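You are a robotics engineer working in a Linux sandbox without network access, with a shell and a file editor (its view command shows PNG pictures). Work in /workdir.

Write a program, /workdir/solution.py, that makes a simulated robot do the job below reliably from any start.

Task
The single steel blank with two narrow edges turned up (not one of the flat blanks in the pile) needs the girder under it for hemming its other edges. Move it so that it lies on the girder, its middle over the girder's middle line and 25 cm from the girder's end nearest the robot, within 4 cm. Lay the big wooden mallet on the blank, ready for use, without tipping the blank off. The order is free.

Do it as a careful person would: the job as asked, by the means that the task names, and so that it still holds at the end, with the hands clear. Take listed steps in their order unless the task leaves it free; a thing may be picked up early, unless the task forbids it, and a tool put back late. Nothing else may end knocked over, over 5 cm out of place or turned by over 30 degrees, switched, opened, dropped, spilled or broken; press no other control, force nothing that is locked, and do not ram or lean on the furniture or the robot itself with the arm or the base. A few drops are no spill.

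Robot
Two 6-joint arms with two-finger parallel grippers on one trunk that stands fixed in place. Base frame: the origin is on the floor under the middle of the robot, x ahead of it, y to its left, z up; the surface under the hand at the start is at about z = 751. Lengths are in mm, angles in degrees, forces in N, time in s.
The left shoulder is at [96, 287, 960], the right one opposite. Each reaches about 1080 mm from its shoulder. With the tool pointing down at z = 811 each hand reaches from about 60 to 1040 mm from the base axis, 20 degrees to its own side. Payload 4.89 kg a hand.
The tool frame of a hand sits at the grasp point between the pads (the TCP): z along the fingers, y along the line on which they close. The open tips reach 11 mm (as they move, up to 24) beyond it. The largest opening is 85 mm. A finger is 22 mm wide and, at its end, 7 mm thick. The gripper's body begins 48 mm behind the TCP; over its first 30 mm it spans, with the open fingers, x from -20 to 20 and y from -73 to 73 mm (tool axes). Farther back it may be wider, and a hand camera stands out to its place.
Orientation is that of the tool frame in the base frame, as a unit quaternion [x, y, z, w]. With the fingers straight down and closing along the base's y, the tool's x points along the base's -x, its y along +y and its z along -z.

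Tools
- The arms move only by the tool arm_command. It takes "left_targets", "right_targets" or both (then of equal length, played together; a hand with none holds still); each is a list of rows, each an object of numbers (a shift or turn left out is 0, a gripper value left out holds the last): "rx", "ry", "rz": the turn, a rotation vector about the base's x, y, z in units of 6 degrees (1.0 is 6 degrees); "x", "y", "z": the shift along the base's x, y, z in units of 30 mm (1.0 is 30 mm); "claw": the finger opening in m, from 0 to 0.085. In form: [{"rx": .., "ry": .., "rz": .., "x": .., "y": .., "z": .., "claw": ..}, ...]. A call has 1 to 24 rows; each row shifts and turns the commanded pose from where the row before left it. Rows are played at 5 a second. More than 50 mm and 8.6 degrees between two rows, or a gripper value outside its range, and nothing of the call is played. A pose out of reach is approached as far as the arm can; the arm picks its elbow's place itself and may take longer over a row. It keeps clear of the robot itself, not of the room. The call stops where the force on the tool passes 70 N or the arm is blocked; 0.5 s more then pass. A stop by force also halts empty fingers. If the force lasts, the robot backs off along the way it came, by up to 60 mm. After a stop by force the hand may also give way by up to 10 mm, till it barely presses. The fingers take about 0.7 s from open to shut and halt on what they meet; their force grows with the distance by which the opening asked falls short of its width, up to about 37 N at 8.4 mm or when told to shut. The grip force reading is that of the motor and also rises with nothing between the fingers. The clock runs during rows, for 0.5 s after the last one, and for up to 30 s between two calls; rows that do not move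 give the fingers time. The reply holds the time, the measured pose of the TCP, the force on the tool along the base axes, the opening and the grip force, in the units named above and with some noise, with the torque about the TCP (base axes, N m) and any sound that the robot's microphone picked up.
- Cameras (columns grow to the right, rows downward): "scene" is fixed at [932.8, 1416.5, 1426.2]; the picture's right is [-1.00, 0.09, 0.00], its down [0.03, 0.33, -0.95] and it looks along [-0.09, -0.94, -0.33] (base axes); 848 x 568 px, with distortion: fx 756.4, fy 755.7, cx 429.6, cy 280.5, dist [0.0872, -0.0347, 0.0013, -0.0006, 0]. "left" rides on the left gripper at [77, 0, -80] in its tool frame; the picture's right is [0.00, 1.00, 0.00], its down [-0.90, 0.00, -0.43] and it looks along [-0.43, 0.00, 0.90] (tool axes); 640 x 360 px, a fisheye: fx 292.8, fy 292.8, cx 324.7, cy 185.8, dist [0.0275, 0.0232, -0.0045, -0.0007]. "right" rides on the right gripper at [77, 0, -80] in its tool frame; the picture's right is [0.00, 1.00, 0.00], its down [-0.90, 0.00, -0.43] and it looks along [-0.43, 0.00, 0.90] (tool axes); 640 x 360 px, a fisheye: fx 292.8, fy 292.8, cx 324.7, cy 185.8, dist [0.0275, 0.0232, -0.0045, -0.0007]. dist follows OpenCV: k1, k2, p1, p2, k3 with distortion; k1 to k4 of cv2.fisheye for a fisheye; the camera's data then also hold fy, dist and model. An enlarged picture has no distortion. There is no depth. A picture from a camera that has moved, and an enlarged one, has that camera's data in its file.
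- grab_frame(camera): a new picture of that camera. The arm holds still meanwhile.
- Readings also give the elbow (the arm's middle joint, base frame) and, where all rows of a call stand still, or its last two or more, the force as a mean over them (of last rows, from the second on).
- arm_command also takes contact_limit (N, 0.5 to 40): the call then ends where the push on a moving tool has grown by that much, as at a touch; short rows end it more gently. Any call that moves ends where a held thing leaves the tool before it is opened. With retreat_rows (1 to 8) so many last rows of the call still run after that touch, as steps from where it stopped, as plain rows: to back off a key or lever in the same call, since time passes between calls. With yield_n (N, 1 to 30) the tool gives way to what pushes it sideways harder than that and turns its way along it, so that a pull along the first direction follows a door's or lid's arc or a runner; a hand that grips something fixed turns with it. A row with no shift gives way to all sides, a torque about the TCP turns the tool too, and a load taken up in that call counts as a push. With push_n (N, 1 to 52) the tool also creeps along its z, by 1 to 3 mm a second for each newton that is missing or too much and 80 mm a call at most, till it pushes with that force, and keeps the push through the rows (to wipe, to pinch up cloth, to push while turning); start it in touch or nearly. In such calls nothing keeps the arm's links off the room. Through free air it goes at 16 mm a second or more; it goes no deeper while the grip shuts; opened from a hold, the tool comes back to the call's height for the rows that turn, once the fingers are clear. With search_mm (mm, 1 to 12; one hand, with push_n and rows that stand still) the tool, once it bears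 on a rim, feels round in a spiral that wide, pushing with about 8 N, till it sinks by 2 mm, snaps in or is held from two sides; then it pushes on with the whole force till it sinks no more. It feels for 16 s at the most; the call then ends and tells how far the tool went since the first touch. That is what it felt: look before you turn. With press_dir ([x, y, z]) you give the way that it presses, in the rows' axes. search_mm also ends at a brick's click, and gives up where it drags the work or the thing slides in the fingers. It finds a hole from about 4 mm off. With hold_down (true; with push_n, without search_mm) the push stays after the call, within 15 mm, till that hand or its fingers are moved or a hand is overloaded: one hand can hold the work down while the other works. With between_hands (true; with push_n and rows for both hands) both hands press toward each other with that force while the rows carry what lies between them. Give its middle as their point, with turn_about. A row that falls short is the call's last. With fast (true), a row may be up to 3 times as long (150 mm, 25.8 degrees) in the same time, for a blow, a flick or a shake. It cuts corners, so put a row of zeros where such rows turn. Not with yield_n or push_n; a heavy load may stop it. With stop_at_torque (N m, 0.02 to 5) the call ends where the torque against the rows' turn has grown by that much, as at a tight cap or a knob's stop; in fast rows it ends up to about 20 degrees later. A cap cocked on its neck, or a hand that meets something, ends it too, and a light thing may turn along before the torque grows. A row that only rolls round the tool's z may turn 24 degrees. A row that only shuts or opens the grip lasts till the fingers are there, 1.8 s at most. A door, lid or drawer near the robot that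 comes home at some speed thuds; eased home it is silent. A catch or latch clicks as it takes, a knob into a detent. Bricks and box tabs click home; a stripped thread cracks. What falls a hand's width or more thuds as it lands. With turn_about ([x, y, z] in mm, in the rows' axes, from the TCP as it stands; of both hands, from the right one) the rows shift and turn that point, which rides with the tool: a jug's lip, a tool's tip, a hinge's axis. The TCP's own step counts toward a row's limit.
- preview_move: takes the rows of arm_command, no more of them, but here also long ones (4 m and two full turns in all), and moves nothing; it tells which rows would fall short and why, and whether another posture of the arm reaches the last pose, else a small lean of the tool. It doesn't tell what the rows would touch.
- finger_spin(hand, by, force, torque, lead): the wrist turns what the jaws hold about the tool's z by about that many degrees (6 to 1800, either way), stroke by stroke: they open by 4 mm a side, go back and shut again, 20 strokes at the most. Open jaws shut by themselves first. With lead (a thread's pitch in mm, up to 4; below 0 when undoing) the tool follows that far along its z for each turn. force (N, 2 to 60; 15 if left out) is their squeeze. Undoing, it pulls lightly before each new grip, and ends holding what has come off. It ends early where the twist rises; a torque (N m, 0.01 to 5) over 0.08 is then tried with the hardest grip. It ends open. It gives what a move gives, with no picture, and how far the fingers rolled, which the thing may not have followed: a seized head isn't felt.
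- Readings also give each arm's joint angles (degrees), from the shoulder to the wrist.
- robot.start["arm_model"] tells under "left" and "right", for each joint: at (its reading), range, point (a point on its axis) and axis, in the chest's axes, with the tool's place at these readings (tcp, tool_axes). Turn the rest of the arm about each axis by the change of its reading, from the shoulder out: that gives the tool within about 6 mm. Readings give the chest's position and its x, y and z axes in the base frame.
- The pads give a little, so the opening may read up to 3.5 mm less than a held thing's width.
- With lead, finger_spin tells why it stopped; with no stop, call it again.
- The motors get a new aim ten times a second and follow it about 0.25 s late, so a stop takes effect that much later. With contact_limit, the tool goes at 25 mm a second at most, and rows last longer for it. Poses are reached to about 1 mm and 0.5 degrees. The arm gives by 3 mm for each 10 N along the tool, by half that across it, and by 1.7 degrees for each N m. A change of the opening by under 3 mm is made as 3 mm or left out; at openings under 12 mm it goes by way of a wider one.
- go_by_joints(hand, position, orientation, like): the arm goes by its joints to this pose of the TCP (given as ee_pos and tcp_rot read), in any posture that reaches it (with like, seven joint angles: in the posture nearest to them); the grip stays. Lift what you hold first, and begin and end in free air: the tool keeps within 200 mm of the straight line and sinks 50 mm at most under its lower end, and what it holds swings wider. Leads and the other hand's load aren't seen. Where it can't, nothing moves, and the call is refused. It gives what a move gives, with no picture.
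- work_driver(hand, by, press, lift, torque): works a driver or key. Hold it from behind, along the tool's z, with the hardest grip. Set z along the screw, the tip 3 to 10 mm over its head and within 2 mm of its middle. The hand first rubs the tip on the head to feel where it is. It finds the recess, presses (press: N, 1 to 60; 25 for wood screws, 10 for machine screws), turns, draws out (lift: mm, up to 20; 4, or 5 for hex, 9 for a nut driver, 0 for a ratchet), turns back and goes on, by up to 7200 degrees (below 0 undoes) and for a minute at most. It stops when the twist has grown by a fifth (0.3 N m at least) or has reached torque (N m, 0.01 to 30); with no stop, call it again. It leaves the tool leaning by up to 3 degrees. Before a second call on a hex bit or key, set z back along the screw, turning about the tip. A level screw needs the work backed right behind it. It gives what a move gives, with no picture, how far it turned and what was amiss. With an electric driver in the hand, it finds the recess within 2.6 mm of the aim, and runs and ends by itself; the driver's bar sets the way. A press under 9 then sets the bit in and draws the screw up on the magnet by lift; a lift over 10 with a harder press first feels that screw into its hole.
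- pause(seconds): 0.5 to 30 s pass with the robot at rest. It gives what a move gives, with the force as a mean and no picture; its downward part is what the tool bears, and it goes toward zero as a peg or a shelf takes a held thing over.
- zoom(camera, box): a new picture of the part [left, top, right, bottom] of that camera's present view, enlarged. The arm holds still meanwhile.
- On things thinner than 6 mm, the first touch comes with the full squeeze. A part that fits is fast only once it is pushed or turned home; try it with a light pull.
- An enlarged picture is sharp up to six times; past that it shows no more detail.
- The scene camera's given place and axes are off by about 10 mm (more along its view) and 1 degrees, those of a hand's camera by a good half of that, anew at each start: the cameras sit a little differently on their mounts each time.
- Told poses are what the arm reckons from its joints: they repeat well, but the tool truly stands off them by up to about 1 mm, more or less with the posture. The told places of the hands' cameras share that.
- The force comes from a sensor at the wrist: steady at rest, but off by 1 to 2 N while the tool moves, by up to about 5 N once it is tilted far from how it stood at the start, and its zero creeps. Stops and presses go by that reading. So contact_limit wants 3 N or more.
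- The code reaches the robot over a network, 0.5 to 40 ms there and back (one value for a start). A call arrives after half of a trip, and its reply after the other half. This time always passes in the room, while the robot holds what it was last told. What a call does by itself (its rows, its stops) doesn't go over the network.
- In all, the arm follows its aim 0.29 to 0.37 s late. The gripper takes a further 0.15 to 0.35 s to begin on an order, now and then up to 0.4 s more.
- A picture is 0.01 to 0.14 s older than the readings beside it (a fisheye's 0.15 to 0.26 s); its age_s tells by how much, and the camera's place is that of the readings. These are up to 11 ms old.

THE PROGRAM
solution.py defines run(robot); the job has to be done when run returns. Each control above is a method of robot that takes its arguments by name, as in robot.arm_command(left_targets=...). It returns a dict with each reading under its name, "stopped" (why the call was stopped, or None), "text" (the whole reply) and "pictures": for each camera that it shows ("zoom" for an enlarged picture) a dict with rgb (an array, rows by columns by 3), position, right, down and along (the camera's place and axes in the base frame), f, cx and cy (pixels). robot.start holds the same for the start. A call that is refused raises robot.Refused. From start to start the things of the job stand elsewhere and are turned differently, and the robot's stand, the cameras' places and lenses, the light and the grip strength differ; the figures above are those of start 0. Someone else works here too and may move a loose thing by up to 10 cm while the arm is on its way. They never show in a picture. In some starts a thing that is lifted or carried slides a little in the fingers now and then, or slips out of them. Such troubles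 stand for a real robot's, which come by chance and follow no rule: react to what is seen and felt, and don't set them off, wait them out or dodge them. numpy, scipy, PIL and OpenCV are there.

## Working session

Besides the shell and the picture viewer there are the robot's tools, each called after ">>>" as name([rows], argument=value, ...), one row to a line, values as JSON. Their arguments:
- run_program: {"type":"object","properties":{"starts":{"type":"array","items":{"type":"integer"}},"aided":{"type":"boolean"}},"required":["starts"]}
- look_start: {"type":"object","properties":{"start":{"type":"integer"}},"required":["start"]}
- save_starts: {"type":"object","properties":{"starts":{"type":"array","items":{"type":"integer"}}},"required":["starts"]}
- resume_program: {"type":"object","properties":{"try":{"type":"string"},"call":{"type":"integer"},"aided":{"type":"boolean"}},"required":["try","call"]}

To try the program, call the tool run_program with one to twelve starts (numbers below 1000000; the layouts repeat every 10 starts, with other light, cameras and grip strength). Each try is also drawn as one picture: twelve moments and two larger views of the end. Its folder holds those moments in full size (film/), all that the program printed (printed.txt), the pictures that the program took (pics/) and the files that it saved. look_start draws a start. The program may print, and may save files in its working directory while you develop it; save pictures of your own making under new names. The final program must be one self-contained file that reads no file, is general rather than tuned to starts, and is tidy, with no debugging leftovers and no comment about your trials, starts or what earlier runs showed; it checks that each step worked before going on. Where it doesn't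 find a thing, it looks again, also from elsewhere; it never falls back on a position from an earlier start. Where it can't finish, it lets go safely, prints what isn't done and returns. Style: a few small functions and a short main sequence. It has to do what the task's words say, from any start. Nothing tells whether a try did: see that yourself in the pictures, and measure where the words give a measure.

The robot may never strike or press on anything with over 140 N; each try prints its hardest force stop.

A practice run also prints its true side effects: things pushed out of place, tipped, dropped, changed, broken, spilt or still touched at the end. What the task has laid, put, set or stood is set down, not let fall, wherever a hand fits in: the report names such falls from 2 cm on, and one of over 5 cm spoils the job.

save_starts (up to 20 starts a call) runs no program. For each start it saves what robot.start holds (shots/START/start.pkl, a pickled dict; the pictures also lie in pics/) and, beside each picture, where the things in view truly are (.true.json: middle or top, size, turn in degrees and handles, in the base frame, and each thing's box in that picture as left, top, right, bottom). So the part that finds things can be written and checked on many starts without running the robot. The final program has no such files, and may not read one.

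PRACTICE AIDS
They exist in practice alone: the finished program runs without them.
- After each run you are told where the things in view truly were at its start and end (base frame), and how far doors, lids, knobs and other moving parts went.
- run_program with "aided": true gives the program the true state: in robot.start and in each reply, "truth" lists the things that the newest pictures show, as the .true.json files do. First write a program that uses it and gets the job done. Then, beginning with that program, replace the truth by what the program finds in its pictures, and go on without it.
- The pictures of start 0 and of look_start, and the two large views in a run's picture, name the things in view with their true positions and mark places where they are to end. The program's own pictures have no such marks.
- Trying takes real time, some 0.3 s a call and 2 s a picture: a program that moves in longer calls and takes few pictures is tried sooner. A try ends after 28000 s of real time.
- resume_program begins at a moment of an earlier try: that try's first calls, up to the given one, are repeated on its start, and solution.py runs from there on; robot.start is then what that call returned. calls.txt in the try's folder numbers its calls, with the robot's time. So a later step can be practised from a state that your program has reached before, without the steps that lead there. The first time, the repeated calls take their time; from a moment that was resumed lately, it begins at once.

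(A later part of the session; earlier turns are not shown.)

View /workdir/dev/m_scene.png

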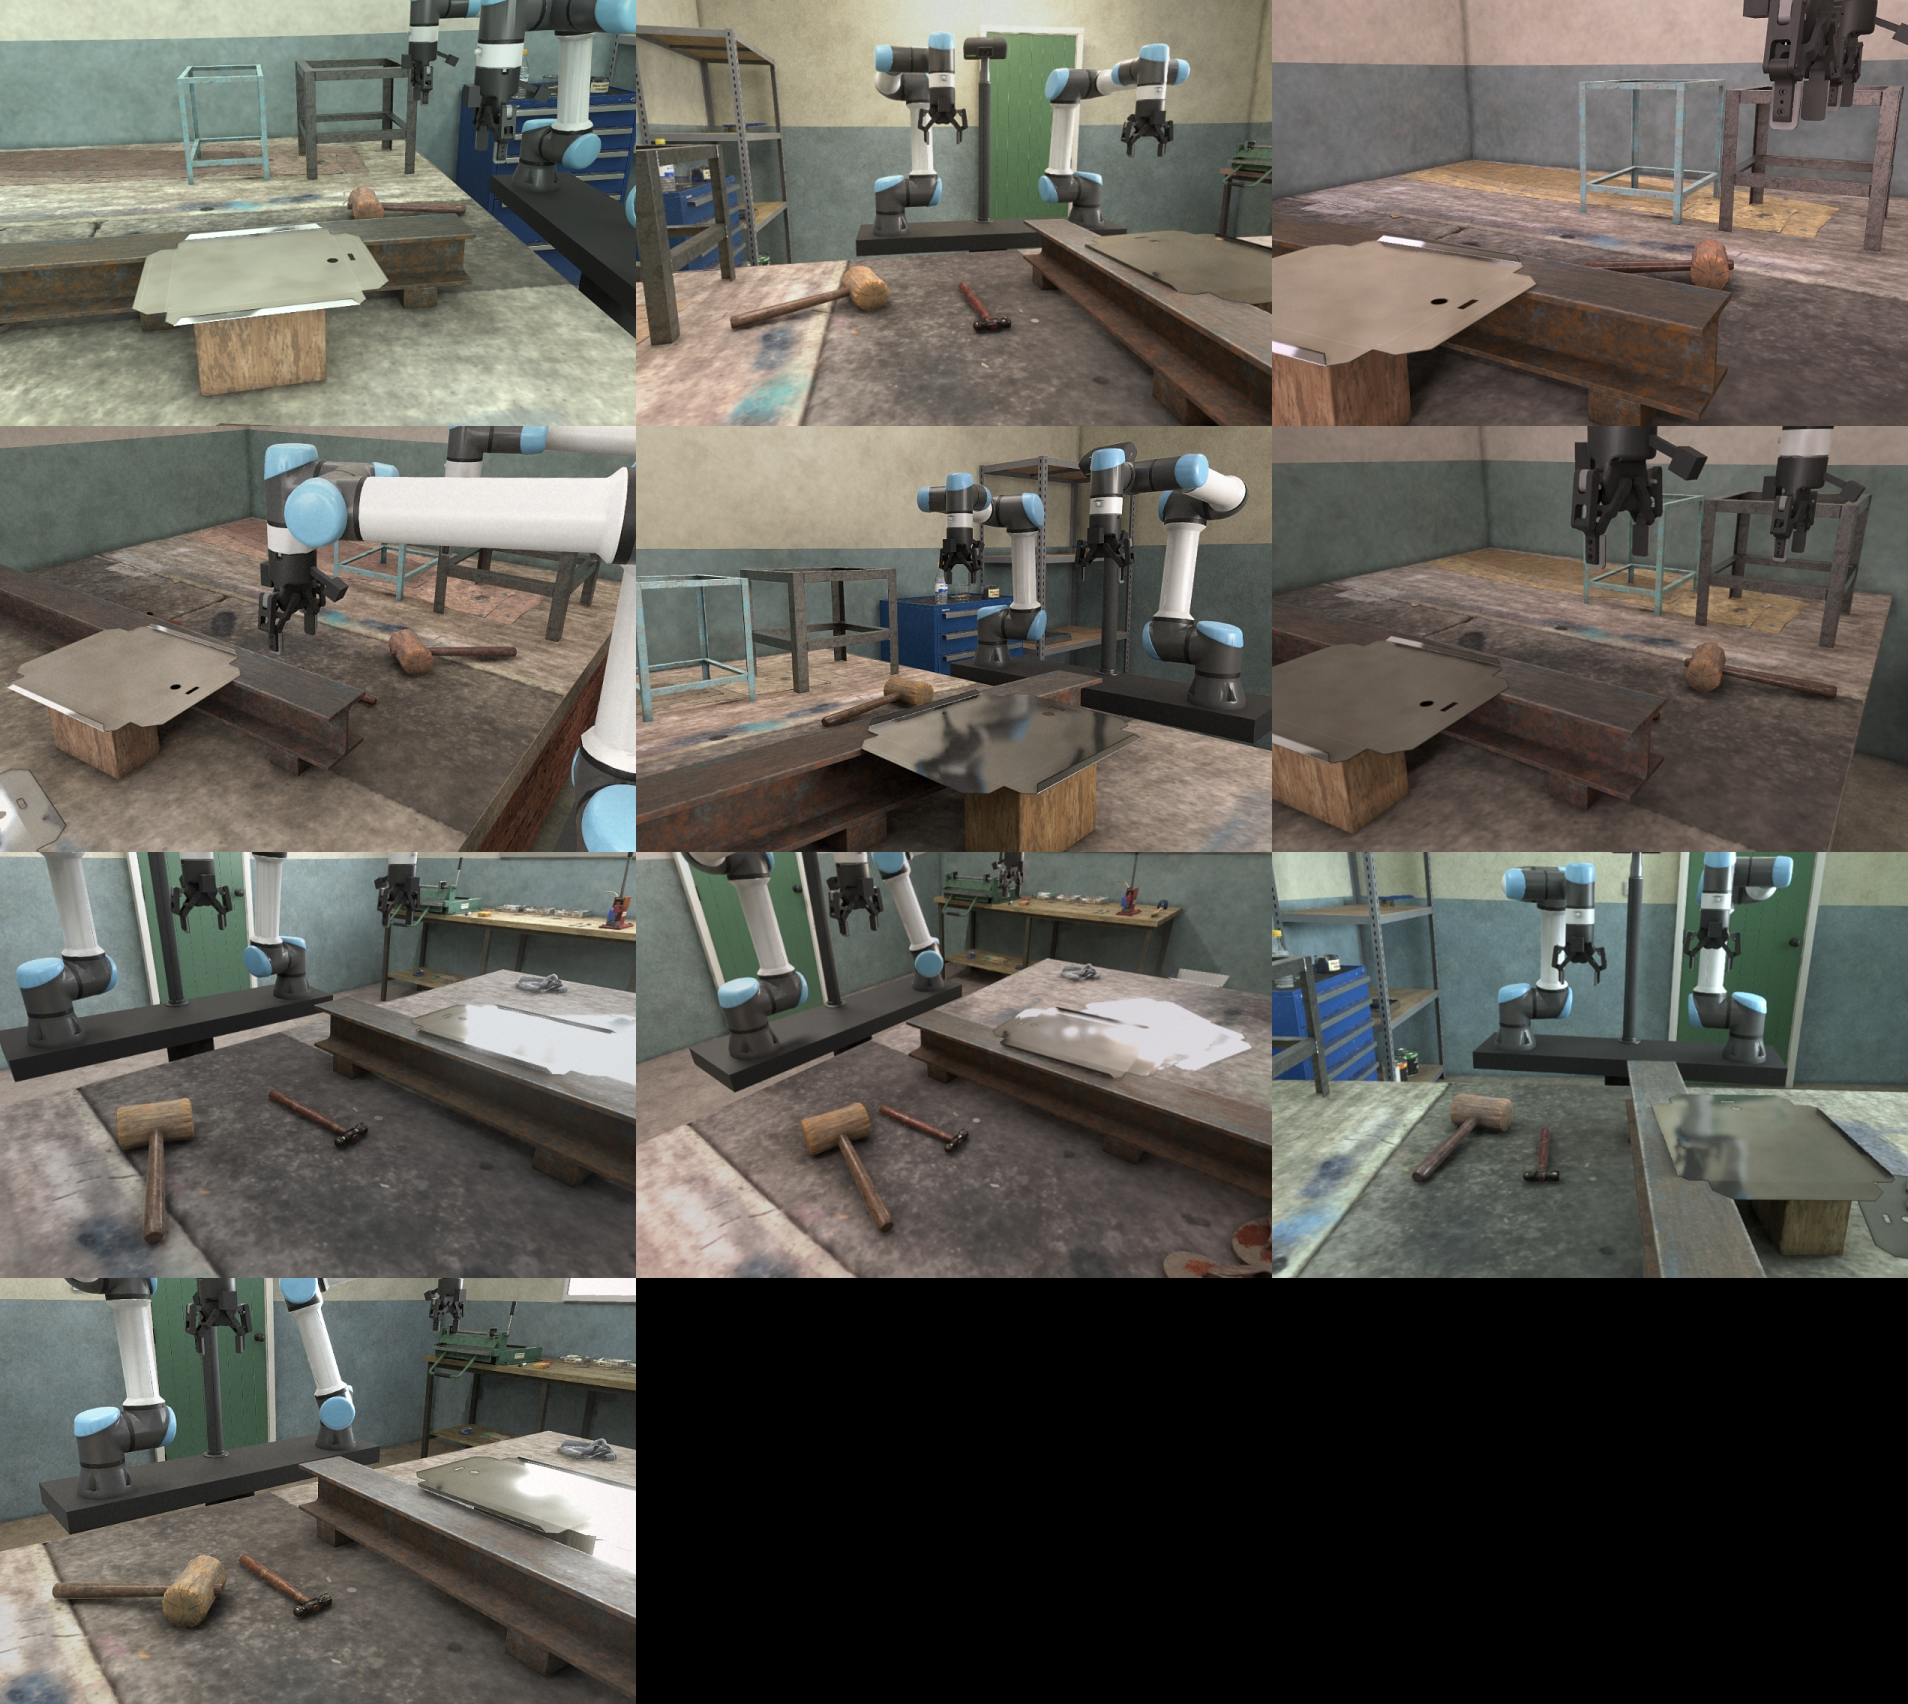

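View /workdir/dev/m_left.png

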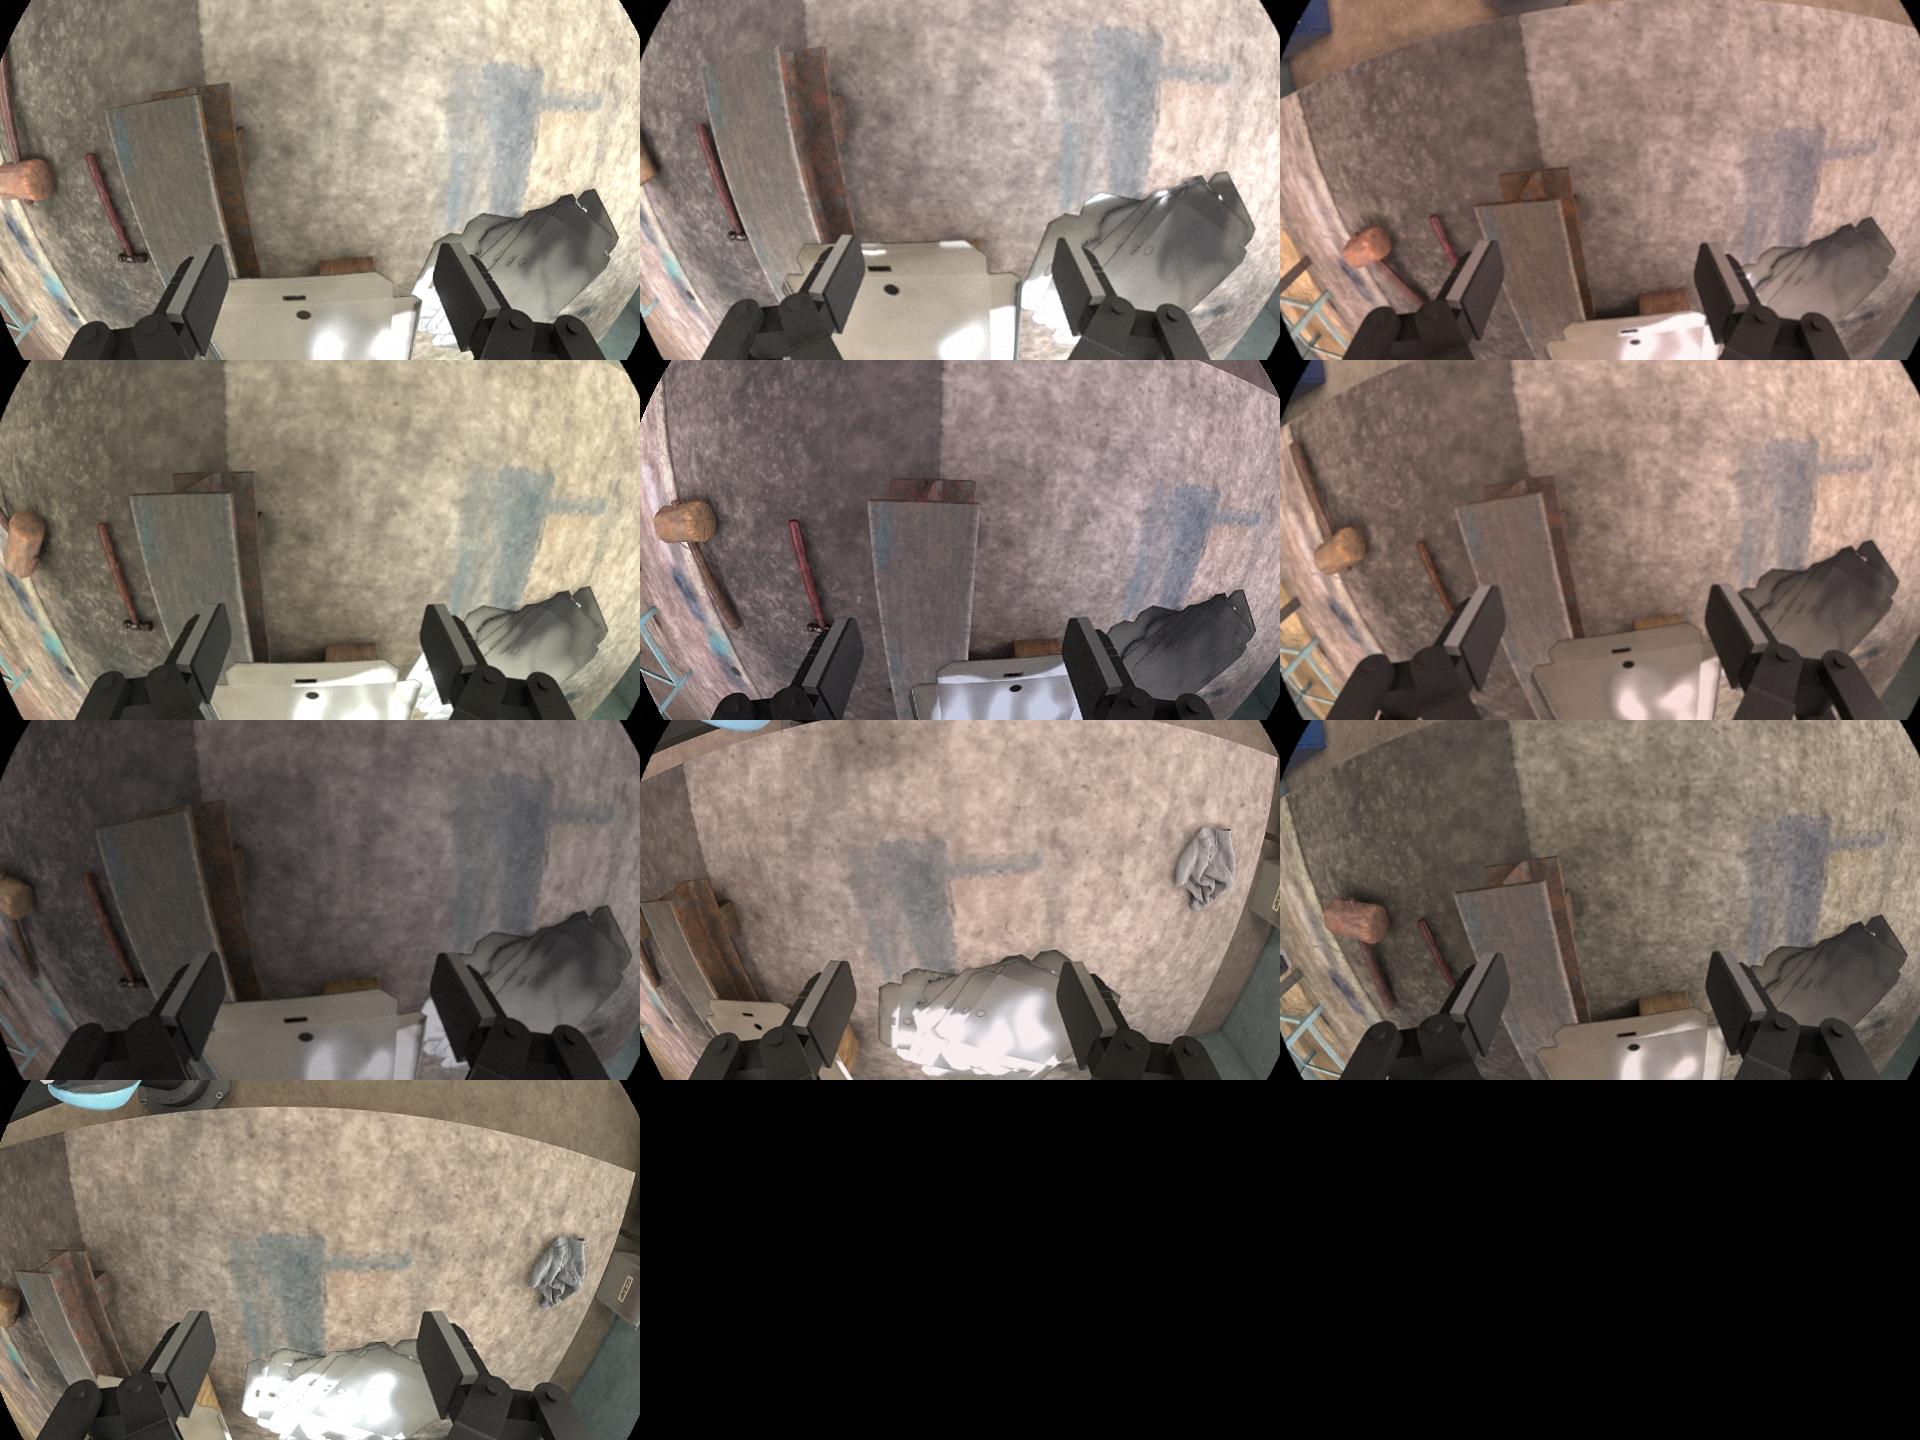

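View /workdir/dev/m_right.png

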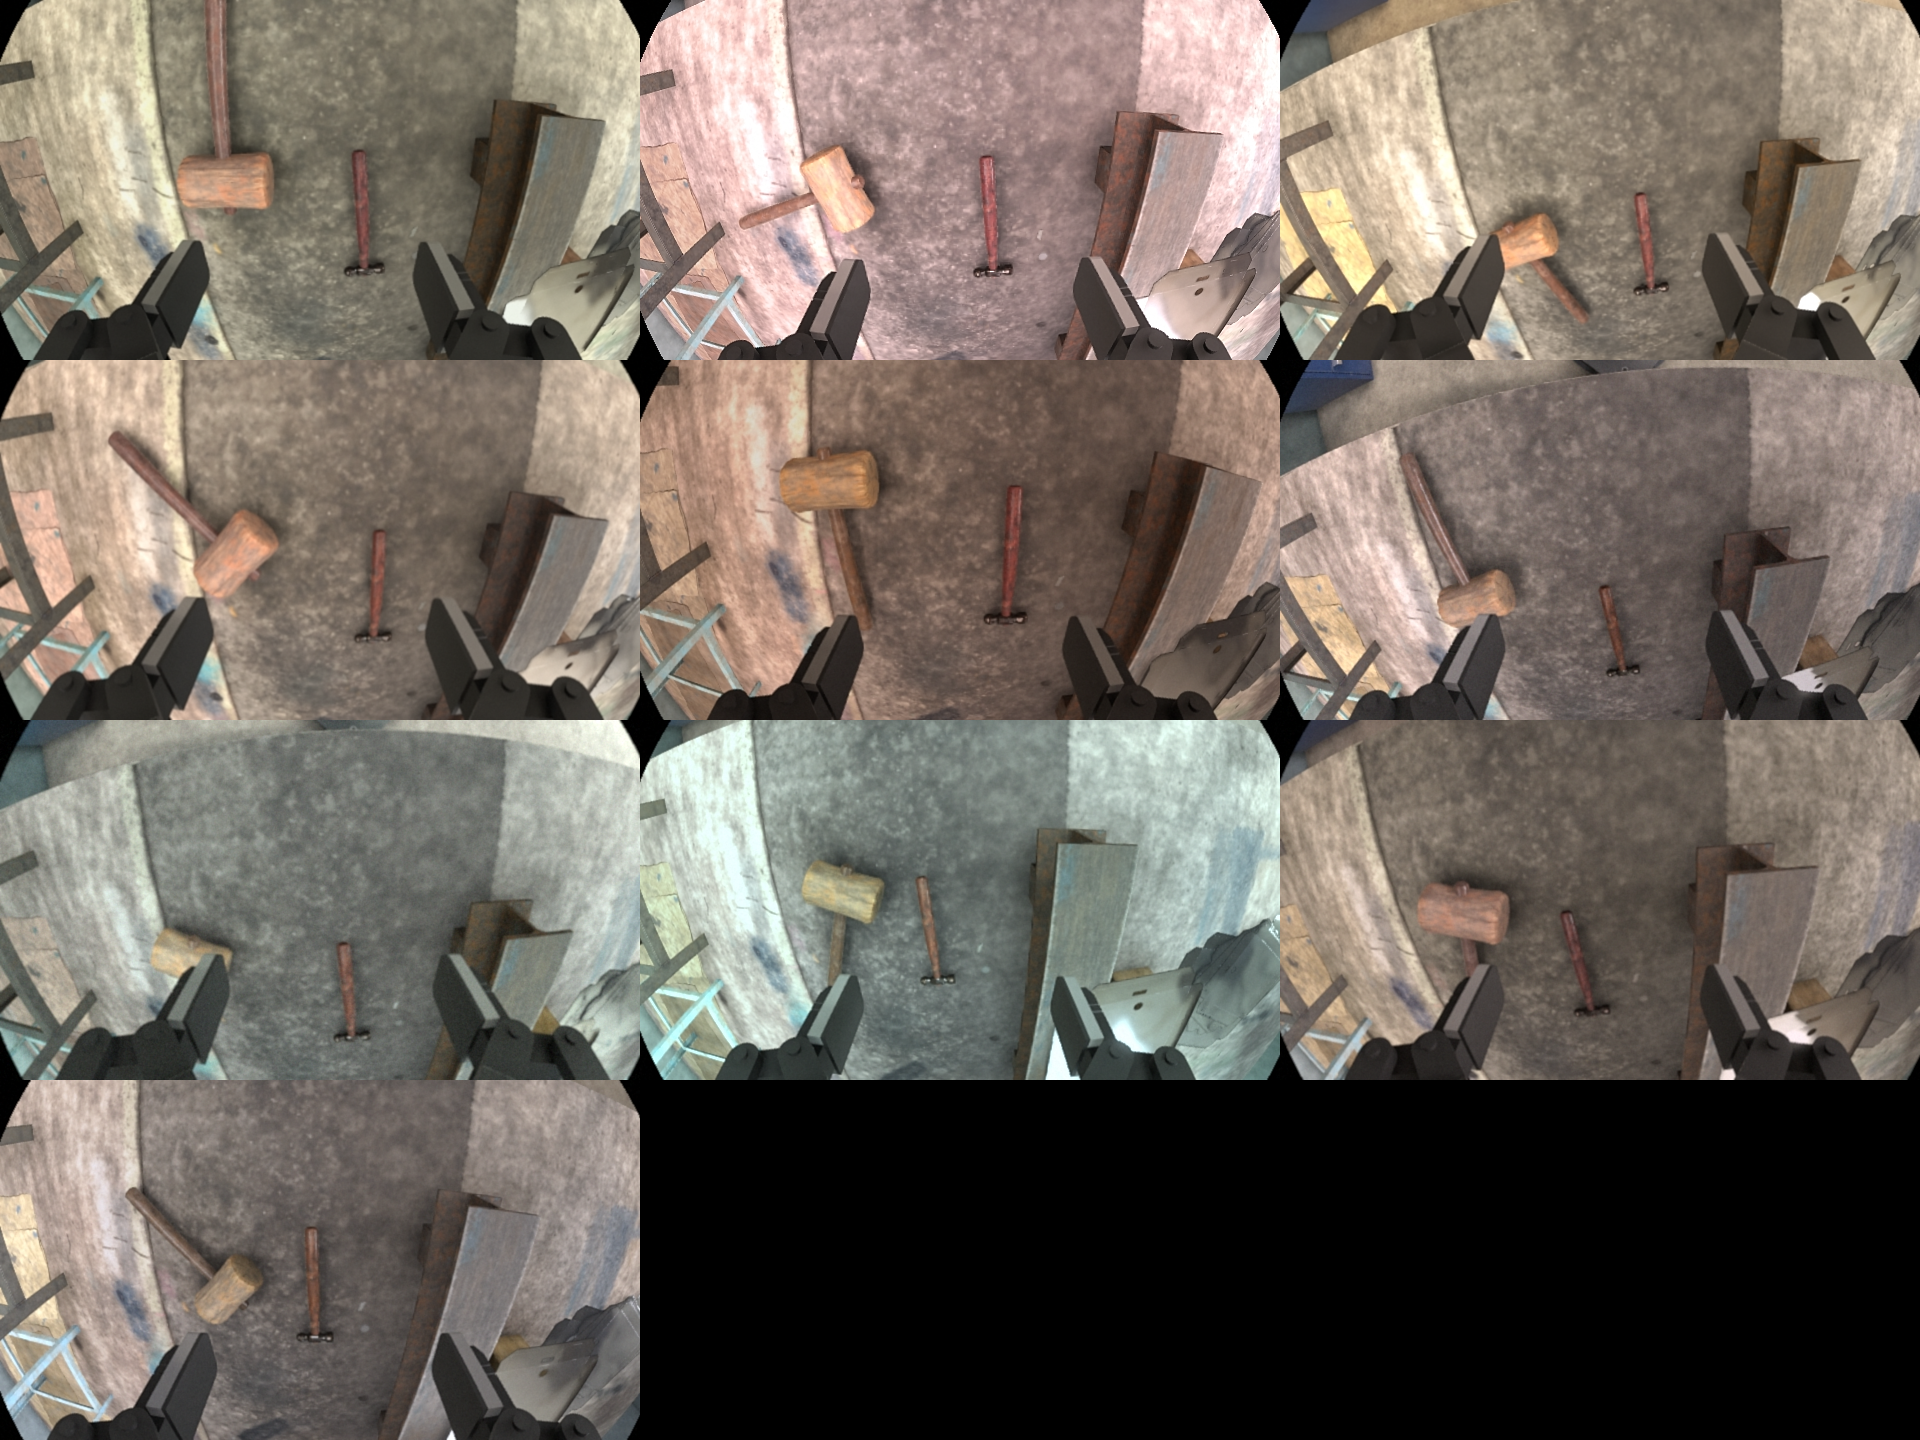

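```bash
cd /workdir; python3 -c "
import json,pickle,glob
for s in range(20):
    T={}
    for f in glob.glob(f'shots/{s}/pics/*.true.json'):
        for t in json.load(open(f))['things']: T[t['name']]=t
    st=pickle.load(open(f'shots/{s}/start.pkl','rb'))
    print(s,st['left_ee_pos'],st['right_ee_pos'],st['chest position'], [round(st['pictures'][c]['f']) for c in ('left','right')])
    for n,t in T.items():
        if 'size' in t: print('    ',n,t['centre'],t['size'],t['yaw'],t['tilt'],t['foot_top_z'])
        elif 'flange' in n or 'hem' in n: print('    ',n[:15],t['centre'],t['pivot'],t['now'])
"
```

```text
0 [549.1, 412.6, 1154.4] [543.4, -137.8, 1159.5] [-0.1, -0.0, 960.1] [293, 293]
     half-hemmed blank [982.0, 394.0, 932.0] [277.0, 338.0, 1.0] -84.0 1 [929.0, 935.0]
     steel girder [1313.0, 243.0, 840.0] [133.0, 1600.0, 177.0] -88.0 0 [751.0, 928.0]
     wooden mallet [533.0, -301.0, 783.0] [388.0, 156.0, 86.0] 1.0 5 [725.0, 842.0]
     lock end hem of [763.0, 372.0, 932.0] [768.0, 372.0, 932.0] -0.0
     lock end flange [792.0, 375.0, 932.0] [814.0, 377.0, 932.0] -0.0
1 [602.3, 338.0, 1134.8] [500.4, -252.9, 1178.3] [0.1, 0.0, 960.0] [293, 293]
     half-hemmed blank [969.0, 251.0, 929.0] [277.0, 338.0, 1.0] -85.0 1 [925.0, 932.0]
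     steel girder [1298.0, 98.0, 836.0] [133.0, 1600.0, 177.0] -88.0 0 [747.0, 924.0]
     wooden mallet [696.0, -613.0, 778.0] [375.0, 151.0, 81.0] 110.0 5 [722.0, 833.0]
     lock end hem of [749.0, 231.0, 929.0] [755.0, 232.0, 929.0] -0.0
     lock end flange [778.0, 234.0, 929.0] [800.0, 236.0, 929.0] -0.0
     left side flang [954.0, 412.0, 932.0] [956.0, 389.0, 932.0] -0.0
     left side hem o [952.0, 431.0, 937.0] [952.0, 435.0, 933.0] 138.0
2 [469.6, 306.4, 1194.1] [537.3, -163.0, 1177.7] [-0.2, -0.1, 960.0] [293, 293]
     half-hemmed blank [1042.0, 397.0, 932.0] [277.0, 338.0, 1.0] -81.0 1 [928.0, 935.0]
     steel girder [1381.0, 268.0, 839.0] [133.0, 1600.0, 177.0] -84.0 0 [750.0, 927.0]
     wooden mallet [922.0, -281.0, 783.0] [347.0, 140.0, 85.0] -156.0 5 [724.0, 841.0]
     lock end hem of [824.0, 361.0, 932.0] [830.0, 362.0, 932.0] -0.0
3 [585.7, 420.4, 1126.8] [544.9, -132.9, 1163.4] [-0.0, 0.0, 960.0] [293, 293]
     half-hemmed blank [1062.0, 406.0, 916.0] [277.0, 338.0, 1.0] -88.0 1 [912.0, 919.0]
     steel girder [1381.0, 233.0, 829.0] [133.0, 1600.0, 177.0] -91.0 0 [740.0, 917.0]
     wooden mallet [616.0, -394.0, 771.0] [390.0, 157.0, 80.0] 44.0 4 [715.0, 826.0]
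     lock end hem of [842.0, 400.0, 916.0] [848.0, 400.0, 916.0] 0.0
     lock end flange [871.0, 400.0, 916.0] [894.0, 401.0, 916.0] 0.0
4 [480.5, 288.3, 1174.7] [544.0, -134.1, 1156.9] [0.1, -0.0, 960.3] [293, 293]
     half-hemmed blank [982.0, 381.0, 926.0] [277.0, 338.0, 1.0] -90.0 2 [919.0, 932.0]
     steel girder [1297.0, 200.0, 841.0] [133.0, 1600.0, 177.0] -93.0 0 [752.0, 929.0]
     wooden mallet [692.0, -350.0, 782.0] [381.0, 153.0, 78.0] -179.0 4 [728.0, 835.0]
     lock end hem of [761.0, 380.0, 926.0] [767.0, 380.0, 926.0] 0.0
     lock end flange [791.0, 380.0, 926.0] [813.0, 381.0, 926.0] 0.0
     ball-pein hammer [721.0, -49.0, 764.0] [288.0, 89.0, 27.0] 0.0 1 [749.0, 779.0]
5 [534.7, 349.3, 1212.8] [469.9, -69.0, 1160.6] [-0.1, -0.2, 960.0] [293, 293]
     half-hemmed blank [1025.0, 419.0, 926.0] [277.0, 338.0, 1.0] -80.0 0 [925.0, 927.0]
     steel girder [1365.0, 292.0, 837.0] [133.0, 1600.0, 177.0] -83.0 0 [749.0, 926.0]
     wooden mallet [599.0, -368.0, 780.0] [364.0, 147.0, 83.0] 19.0 5 [723.0, 837.0]
     lock end hem of [808.0, 382.0, 926.0] [813.0, 383.0, 926.0] 0.0
     lock end flange [836.0, 387.0, 926.0] [859.0, 391.0, 926.0] 0.0
6 [618.0, 424.2, 1140.4] [463.6, -98.6, 1151.6] [-0.0, -0.0, 959.9] [293, 293]
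     half-hemmed blank [1045.0, 410.0, 932.0] [277.0, 338.0, 1.0] -83.0 2 [925.0, 938.0]
     steel girder [1378.0, 266.0, 847.0] [133.0, 1600.0, 177.0] -86.0 0 [758.0, 935.0]
     wooden mallet [832.0, -399.0, 790.0] [360.0, 145.0, 85.0] 160.0 5 [732.0, 849.0]
     lock end hem of [825.0, 384.0, 932.0] [831.0, 384.0, 932.0] 0.0
     lock end flange [854.0, 387.0, 932.0] [877.0, 390.0, 932.0] 0.0
7 [394.8, 584.4, 1218.3] [493.9, -264.9, 1227.7] [-0.2, -0.1, 959.9] [293, 293]
     half-hemmed blank [962.0, 116.0, 924.0] [277.0, 338.0, 1.0] -85.0 2 [919.0, 928.0]
     steel girder [1290.0, -39.0, 837.0] [133.0, 1600.0, 177.0] -88.0 0 [749.0, 926.0]
     wooden mallet [743.0, -546.0, 781.0] [383.0, 154.0, 86.0] 161.0 5 [722.0, 840.0]
8 [507.0, 237.0, 1182.8] [548.6, -112.8, 1140.2] [0.1, 0.1, 960.2] [293, 293]
     half-hemmed blank [1024.0, 309.0, 928.0] [277.0, 338.0, 1.0] -81.0 1 [926.0, 930.0]
     steel girder [1363.0, 179.0, 840.0] [133.0, 1600.0, 177.0] -84.0 0 [751.0, 928.0]
     wooden mallet [816.0, -375.0, 784.0] [373.0, 150.0, 86.0] 171.0 5 [725.0, 843.0]
     lock end hem of [806.0, 273.0, 928.0] [812.0, 274.0, 928.0] 0.0
     lock end flange [835.0, 277.0, 928.0] [857.0, 281.0, 928.0] 0.0
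9 [379.8, 611.9, 1230.7] [493.3, -266.0, 1224.7] [0.2, -0.1, 960.1] [293, 293]
     half-hemmed blank [988.0, 210.0, 942.0] [277.0, 338.0, 1.0] -90.0 0 [942.0, 943.0]
     steel girder [1307.0, -35.0, 839.0] [133.0, 1600.0, 177.0] -92.0 0 [751.0, 928.0]
     wooden mallet [629.0, -546.0, 783.0] [348.0, 140.0, 86.0] 44.0 5 [724.0, 842.0]
10 [517.5, 297.1, 1184.8] [462.6, -104.5, 1217.5] [-0.1, -0.2, 960.0] [293, 293]
     half-hemmed blank [982.0, 394.0, 932.0] [277.0, 338.0, 1.0] -84.0 1 [929.0, 935.0]
     steel girder [1313.0, 243.0, 840.0] [133.0, 1600.0, 177.0] -88.0 0 [751.0, 928.0]
     wooden mallet [533.0, -301.0, 783.0] [388.0, 156.0, 86.0] 1.0 5 [725.0, 842.0]
     lock end hem of [763.0, 372.0, 932.0] [768.0, 372.0, 932.0] -0.0
     lock end flange [792.0, 375.0, 932.0] [814.0, 377.0, 932.0] -0.0
11 [570.2, 276.9, 1126.6] [561.8, -282.9, 1164.0] [0.1, 0.1, 959.9] [293, 293]
     half-hemmed blank [969.0, 251.0, 929.0] [277.0, 338.0, 1.0] -85.0 1 [925.0, 932.0]
     steel girder [1298.0, 98.0, 836.0] [133.0, 1600.0, 177.0] -88.0 0 [747.0, 924.0]
     wooden mallet [696.0, -613.0, 778.0] [375.0, 151.0, 81.0] 110.0 5 [722.0, 833.0]
     lock end hem of [749.0, 231.0, 929.0] [755.0, 232.0, 929.0] -0.0
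     lock end flange [778.0, 234.0, 929.0] [800.0, 236.0, 929.0] -0.0
12 [467.2, 309.6, 1144.1] [383.2, -58.3, 1231.4] [0.1, -0.2, 960.1] [293, 293]
     half-hemmed blank [1042.0, 397.0, 932.0] [277.0, 338.0, 1.0] -81.0 1 [928.0, 935.0]
     steel girder [1381.0, 268.0, 839.0] [133.0, 1600.0, 177.0] -84.0 0 [750.0, 927.0]
     wooden mallet [922.0, -281.0, 783.0] [347.0, 140.0, 85.0] -156.0 5 [724.0, 841.0]
     lock end hem of [824.0, 361.0, 932.0] [830.0, 362.0, 932.0] -0.0
     lock end flange [853.0, 366.0, 932.0] [875.0, 369.0, 932.0] -0.0
13 [459.9, 320.9, 1206.6] [465.5, -91.4, 1178.2] [0.1, -0.2, 960.0] [293, 293]
     half-hemmed blank [1062.0, 406.0, 916.0] [277.0, 338.0, 1.0] -88.0 1 [912.0, 919.0]
     steel girder [1381.0, 233.0, 829.0] [133.0, 1600.0, 177.0] -91.0 0 [740.0, 917.0]
     wooden mallet [616.0, -394.0, 771.0] [390.0, 157.0, 80.0] 44.0 4 [715.0, 826.0]
14 [477.1, 375.5, 1125.1] [465.3, -91.5, 1159.0] [-0.2, -0.0, 960.0] [293, 293]
     half-hemmed blank [982.0, 381.0, 926.0] [277.0, 338.0, 1.0] -90.0 2 [919.0, 932.0]
     steel girder [1297.0, 200.0, 841.0] [133.0, 1600.0, 177.0] -93.0 0 [752.0, 929.0]
     wooden mallet [692.0, -350.0, 782.0] [381.0, 153.0, 78.0] -179.0 4 [728.0, 835.0]
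     lock end hem of [761.0, 380.0, 926.0] [767.0, 380.0, 926.0] 0.0
     lock end flange [791.0, 380.0, 926.0] [813.0, 381.0, 926.0] 0.0
15 [531.8, 300.2, 1210.0] [458.9, -119.5, 1212.4] [-0.0, 0.1, 960.0] [293, 293]
     half-hemmed blank [1025.0, 419.0, 926.0] [277.0, 338.0, 1.0] -80.0 0 [925.0, 927.0]
     steel girder [1365.0, 292.0, 837.0] [133.0, 1600.0, 177.0] -83.0 0 [749.0, 926.0]
     wooden mallet [599.0, -368.0, 780.0] [364.0, 147.0, 83.0] 19.0 5 [723.0, 837.0]
     lock end hem of [808.0, 382.0, 926.0] [813.0, 383.0, 926.0] 0.0
     lock end flange [836.0, 387.0, 926.0] [859.0, 391.0, 926.0] 0.0
16 [563.6, 377.0, 1173.6] [466.2, -88.6, 1166.6] [0.1, 0.2, 960.0] [293, 293]
     half-hemmed blank [1045.0, 410.0, 932.0] [277.0, 338.0, 1.0] -83.0 2 [925.0, 938.0]
     steel girder [1378.0, 266.0, 847.0] [133.0, 1600.0, 177.0] -86.0 0 [758.0, 935.0]
     wooden mallet [832.0, -399.0, 790.0] [360.0, 145.0, 85.0] 160.0 5 [732.0, 849.0]
     lock end hem of [825.0, 384.0, 932.0] [831.0, 384.0, 932.0] 0.0
     lock end flange [854.0, 387.0, 932.0] [877.0, 390.0, 932.0] 0.0
17 [392.0, 585.8, 1176.6] [489.9, -271.7, 1203.8] [0.0, 0.2, 960.2] [293, 293]
     half-hemmed blank [962.0, 116.0, 924.0] [277.0, 338.0, 1.0] -85.0 2 [919.0, 928.0]
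     steel girder [1290.0, -39.0, 837.0] [133.0, 1600.0, 177.0] -88.0 0 [749.0, 926.0]
     wooden mallet [743.0, -546.0, 781.0] [383.0, 154.0, 86.0] 161.0 5 [722.0, 840.0]
18 [514.8, 220.7, 1203.8] [456.2, -129.9, 1181.0] [0.0, 0.1, 959.8] [293, 293]
     half-hemmed blank [1024.0, 309.0, 928.0] [277.0, 338.0, 1.0] -81.0 1 [926.0, 930.0]
     steel girder [1363.0, 179.0, 840.0] [133.0, 1600.0, 177.0] -84.0 0 [751.0, 928.0]
     wooden mallet [816.0, -375.0, 784.0] [373.0, 150.0, 86.0] 171.0 5 [725.0, 843.0]
     lock end hem of [806.0, 273.0, 928.0] [812.0, 274.0, 928.0] 0.0
     lock end flange [835.0, 277.0, 928.0] [857.0, 281.0, 928.0] 0.0
19 [514.9, 220.9, 1161.6] [503.2, -246.7, 1179.7] [-0.1, 0.0, 960.0] [293, 293]
     half-hemmed blank [988.0, 210.0, 942.0] [277.0, 338.0, 1.0] -90.0 0 [942.0, 943.0]
     steel girder [1307.0, -35.0, 839.0] [133.0, 1600.0, 177.0] -92.0 0 [751.0, 928.0]
     wooden mallet [629.0, -546.0, 783.0] [348.0, 140.0, 86.0] 44.0 5 [724.0, 842.0]
     lock end hem of [767.0, 209.0, 942.0] [773.0, 209.0, 942.0] -0.0
     lock end flange [796.0, 209.0, 942.0] [819.0, 209.0, 942.0] -0.0
```

>>> look_start(start=3)

```text
time: 0.0
left_ee_pos: [585.7, 420.4, 1126.8]
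left_tcp_rot: [0.0, 1.0, 0.0, 0.0]
left_ft_force: [0.0, 0.0, 0.0]
left_torque: [0.0, 0.0, 0.0]
left_width: 85.2
left_gripper_force: 0.1
left_joint angles: [-14.8, 2.3, 0.0, 90.1, 92.3, 90.0, -14.8]
left_elbow: [78.0, 418.0, 1385.2]
right_ee_pos: [544.9, -132.9, 1163.4]
right_tcp_rot: [-0.001, 1.0, 0.0, 0.001]
right_ft_force: [0.0, 0.0, 0.0]
right_torque: [0.0, 0.0, 0.0]
right_width: 85.2
right_gripper_force: 0.0
right_joint angles: [16.9, 7.5, 0.0, 79.0, 86.7, 90.0, 16.8]
right_elbow: [110.9, -396.9, 1381.2]
chest position: [-0.0, 0.0, 960.0]
chest axes: [[1.0, -0.0002, 0.0], [0.0002, 1.0, 0.0], [0.0, 0.0, 1.0]]
pictures: runs/002_start3/pics/000_scene.png, runs/002_start3/pics/000_right.png, runs/002_start3/pics/000_left.png
```

View /workdir/runs/002_start3/pics/000_scene.png

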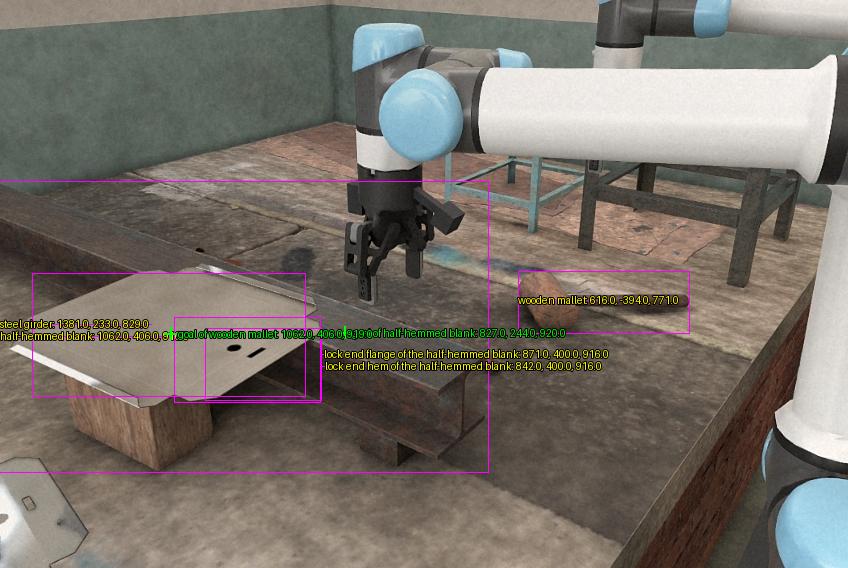

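```bash
cd /workdir; python3 -c "
import cv2
a=cv2.imread('shots/0/pics/000_scene.png')[270:540,150:650]
b=cv2.imread('shots/3/pics/000_scene.png')[230:500,0:500]
import numpy as np
cv2.imwrite('dev/t.png',cv2.resize(np.vstack([a,b]),None,fx=2.5,fy=2.5,interpolation=cv2.INTER_CUBIC))
"; python3 -c "import cv2,scipy,numpy;print(cv2.__version__,scipy.__version__,numpy.__version__)"; pip list 2>/dev/null
```

```text
4.12.0 1.16.1 2.3.5
```

View /workdir/dev/t.png

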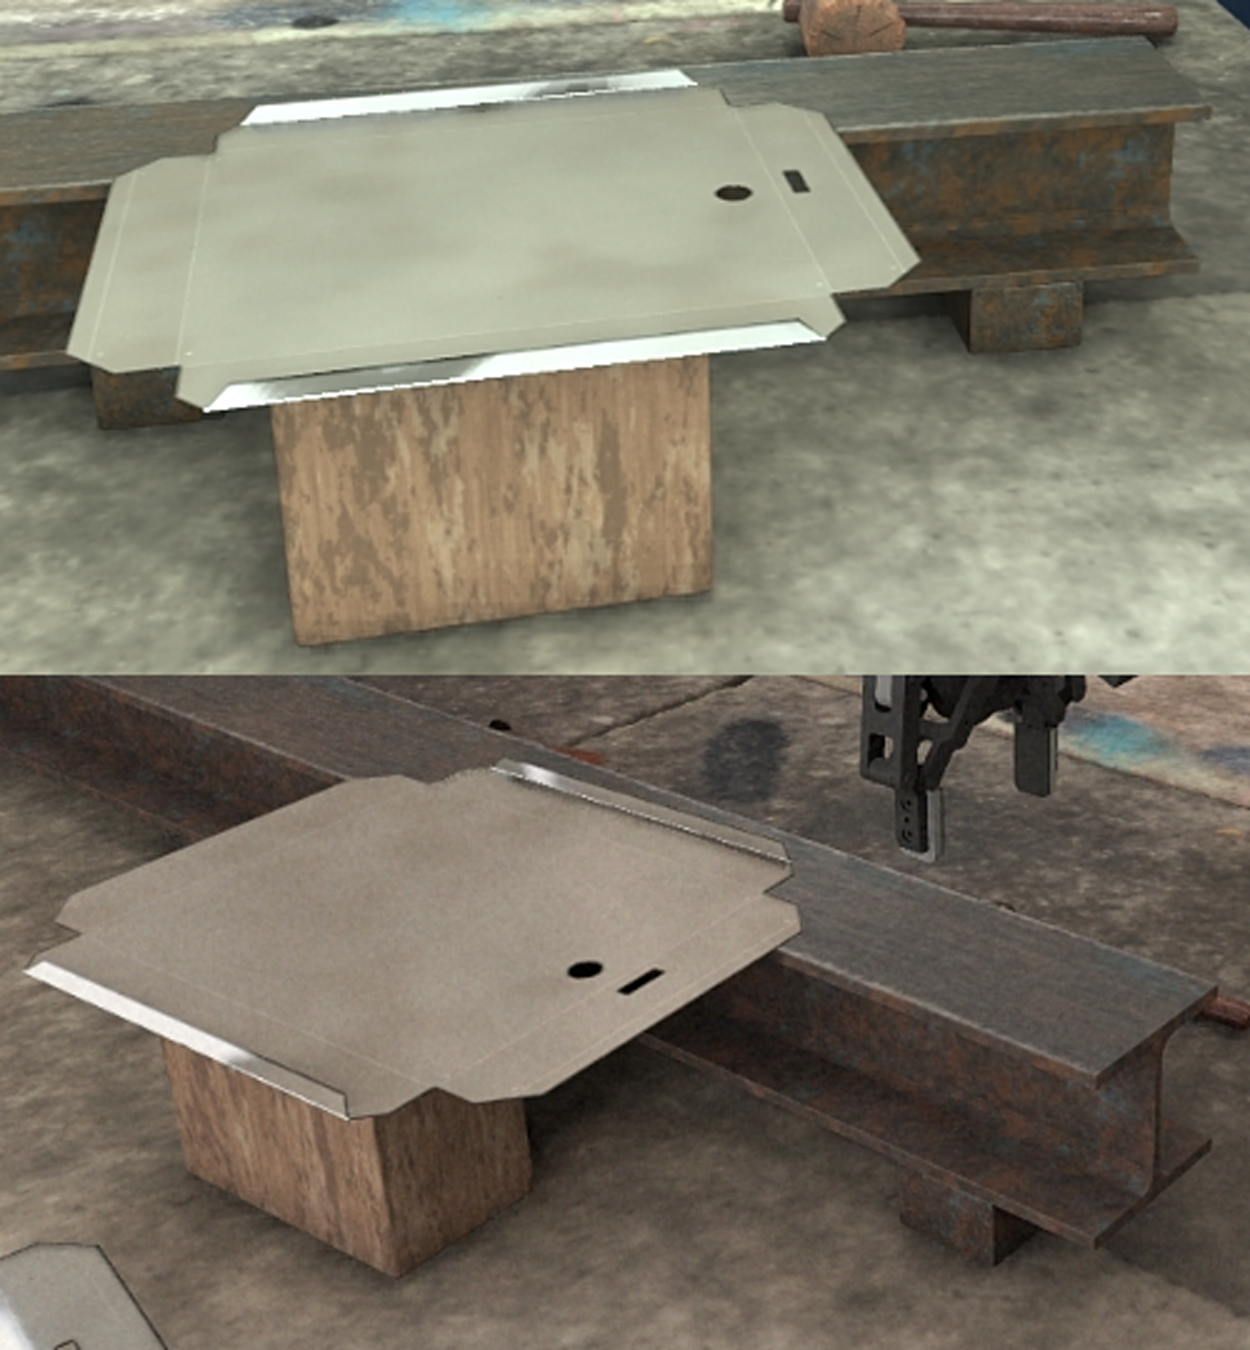

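```bash
cd /workdir; cat > dev/base.py <<'E'
import pickle
import cv2
import numpy as np
from scipy.spatial.transform import Rotation as Rot

DOWN = Rot.from_quat([0, 1, 0, 0])
LEVEL = Rot.from_matrix(np.array([[0, 1, 0], [0, 0, 1], [1, 0, 0]]).T)

def rz(d): return Rot.from_euler('z', d, degrees=True)
def ry(d): return Rot.from_euler('y', d, degrees=True)
def rx(d): return Rot.from_euler('x', d, degrees=True)
def heading(d): return np.array([np.cos(np.radians(d)), np.sin(np.radians(d)), 0])

class Hand:
    def __init__(s, robot, side):
        s.robot, s.side, s.last = robot, side, robot.start
    def get(s, k): return np.array(s.last[f'{s.side}_{k}'], float)
    @property
    def pos(s): return s.get('ee_pos')
    @property
    def rot(s): return Rot.from_quat(s.get('tcp_rot'))
    def play(s, rows, **o):
        for i in range(0, len(rows), 24):
            s.last = s.robot.arm_command(**{s.side + '_targets': rows[i:i + 24]}, **o)
            if s.last['stopped']:
                print('STOP', s.last['stopped'])
                break
        return s.last['stopped']
    def move(s, pos, rot=None, step=40, turn=7, claw=None, **o):
        d = np.array(pos, float) - s.pos
        r = np.zeros(3) if rot is None else (rot * s.rot.inv()).as_rotvec(degrees=True)
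        n = int(max(np.linalg.norm(d) / step, np.linalg.norm(r) / turn)) + 1
        row = dict(zip(('x', 'y', 'z', 'rx', 'ry', 'rz'), map(float, np.r_[d / 30, r / 6] / n)))
        if claw is not None: row['claw'] = claw / 1000
        return s.play([row] * n, **o)
    def claw(s, w): return s.play([{'claw': w / 1000}, {}, {}])
    def show(s, tag):
        print(tag, 't', s.last['time'], 'pos', s.pos, 'F', s.get('ft_force'), 'T', s.get('torque'), 'w', s.get('width'), s.get('gripper_force'), 'q', s.get('joint angles'))
    def look(s):
        s.last = s.robot.grab_frame(camera=s.side)
        return s.last['pictures'][s.side]

def truth(r):
    t = r.get('truth')
    if isinstance(t, dict): t = t.get('things', [])
    return {x['name']: x for x in t or []}
def tell(r):
    for n, t in truth(r).items():
        if 'girder' in n: continue
        print('    ', n[:22], t['centre'], t.get('yaw'), t.get('tilt'), t.get('foot_top_z'), t.get('now'))
E
cat > dev/e1.py <<'E'
def run(robot):
    print(robot.start.get('truth'))
    T = truth(robot.start)
    L, R = Hand(robot, 'left'), Hand(robot, 'right')
    b, g = T['half-hemmed blank'], T['steel girder']
    by, gy = b['yaw'] + 90, g['yaw'] + 90
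    c = np.array(b['centre'])
    off = np.array([-226 + 35, 105, 0])
    p = c + rz(by).apply(off)
    L.move(p - 90 * heading(by) + [0, 0, 200], rz(by) * LEVEL); L.show('pre0')
    print(L.last['text'], list(L.last['pictures']))
    L.move(p - 90 * heading(by), rz(by) * LEVEL); L.show('pre')
    L.look()
    L.move(p + [0, 0, 3], step=15); L.show('in')
    L.look()
    L.claw(0); L.show('shut')
    tell(robot.grab_frame(camera='scene'))
    for i in range(5):
        L.move(L.pos + [0, 0, 10], step=5); L.last = robot.pause(seconds=0.5); L.show('lift')
        tell(robot.grab_frame(camera='scene'))
    L.look()
    goal = np.array(g['centre']) - 550 * heading(gy); goal[2] = g['foot_top_z'][1]
    q = goal + rz(gy).apply(off)
    q2 = q.copy(); q2[2] = L.pos[2]
    L.move((q2 + L.pos) / 2, step=10); L.show('half'); tell(robot.grab_frame(camera='scene'))
    L.move(q2, rz(gy) * LEVEL, step=10); L.show('over'); tell(robot.grab_frame(camera='scene'))
    L.move(q + [0, 0, 2], step=5); L.show('down'); tell(robot.grab_frame(camera='scene'))
    L.look()
    L.claw(50); L.show('open')
    L.move(L.pos - 90 * heading(gy), step=15); L.show('out'); tell(robot.grab_frame(camera='scene'))
    print('goal', goal)
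    m = T['wooden mallet']
    my = m['yaw']; mc = np.array(m['centre'])
    p = mc + heading(my) * (m['size'][0] / 2 - 12 - m['size'][2] - 22); p[2] = g['foot_top_z'][0] + 34
    R.move(p + [0, 0, 150], rz(my) * DOWN); R.look()
    R.move(p, step=15); R.show('at'); R.look()
    R.claw(0); R.show('shut'); R.look()
    for i in range(3):
        R.move(R.pos + [0, 0, 30], step=8); R.last = robot.pause(seconds=1); R.show('lift'); R.look(); tell(R.last)
    R.last = robot.pause(seconds=10); R.show('wait'); R.look(); tell(R.last)
    R.move(p - [0, 0, 10], step=8, contact_limit=10); R.show('down'); print(R.last['text'])
    R.claw(85); R.move(p + [0, 0, 150]); R.look(); tell(R.last)
E
cat dev/base.py dev/e1.py > solution.py
```

```text
(no output)
```

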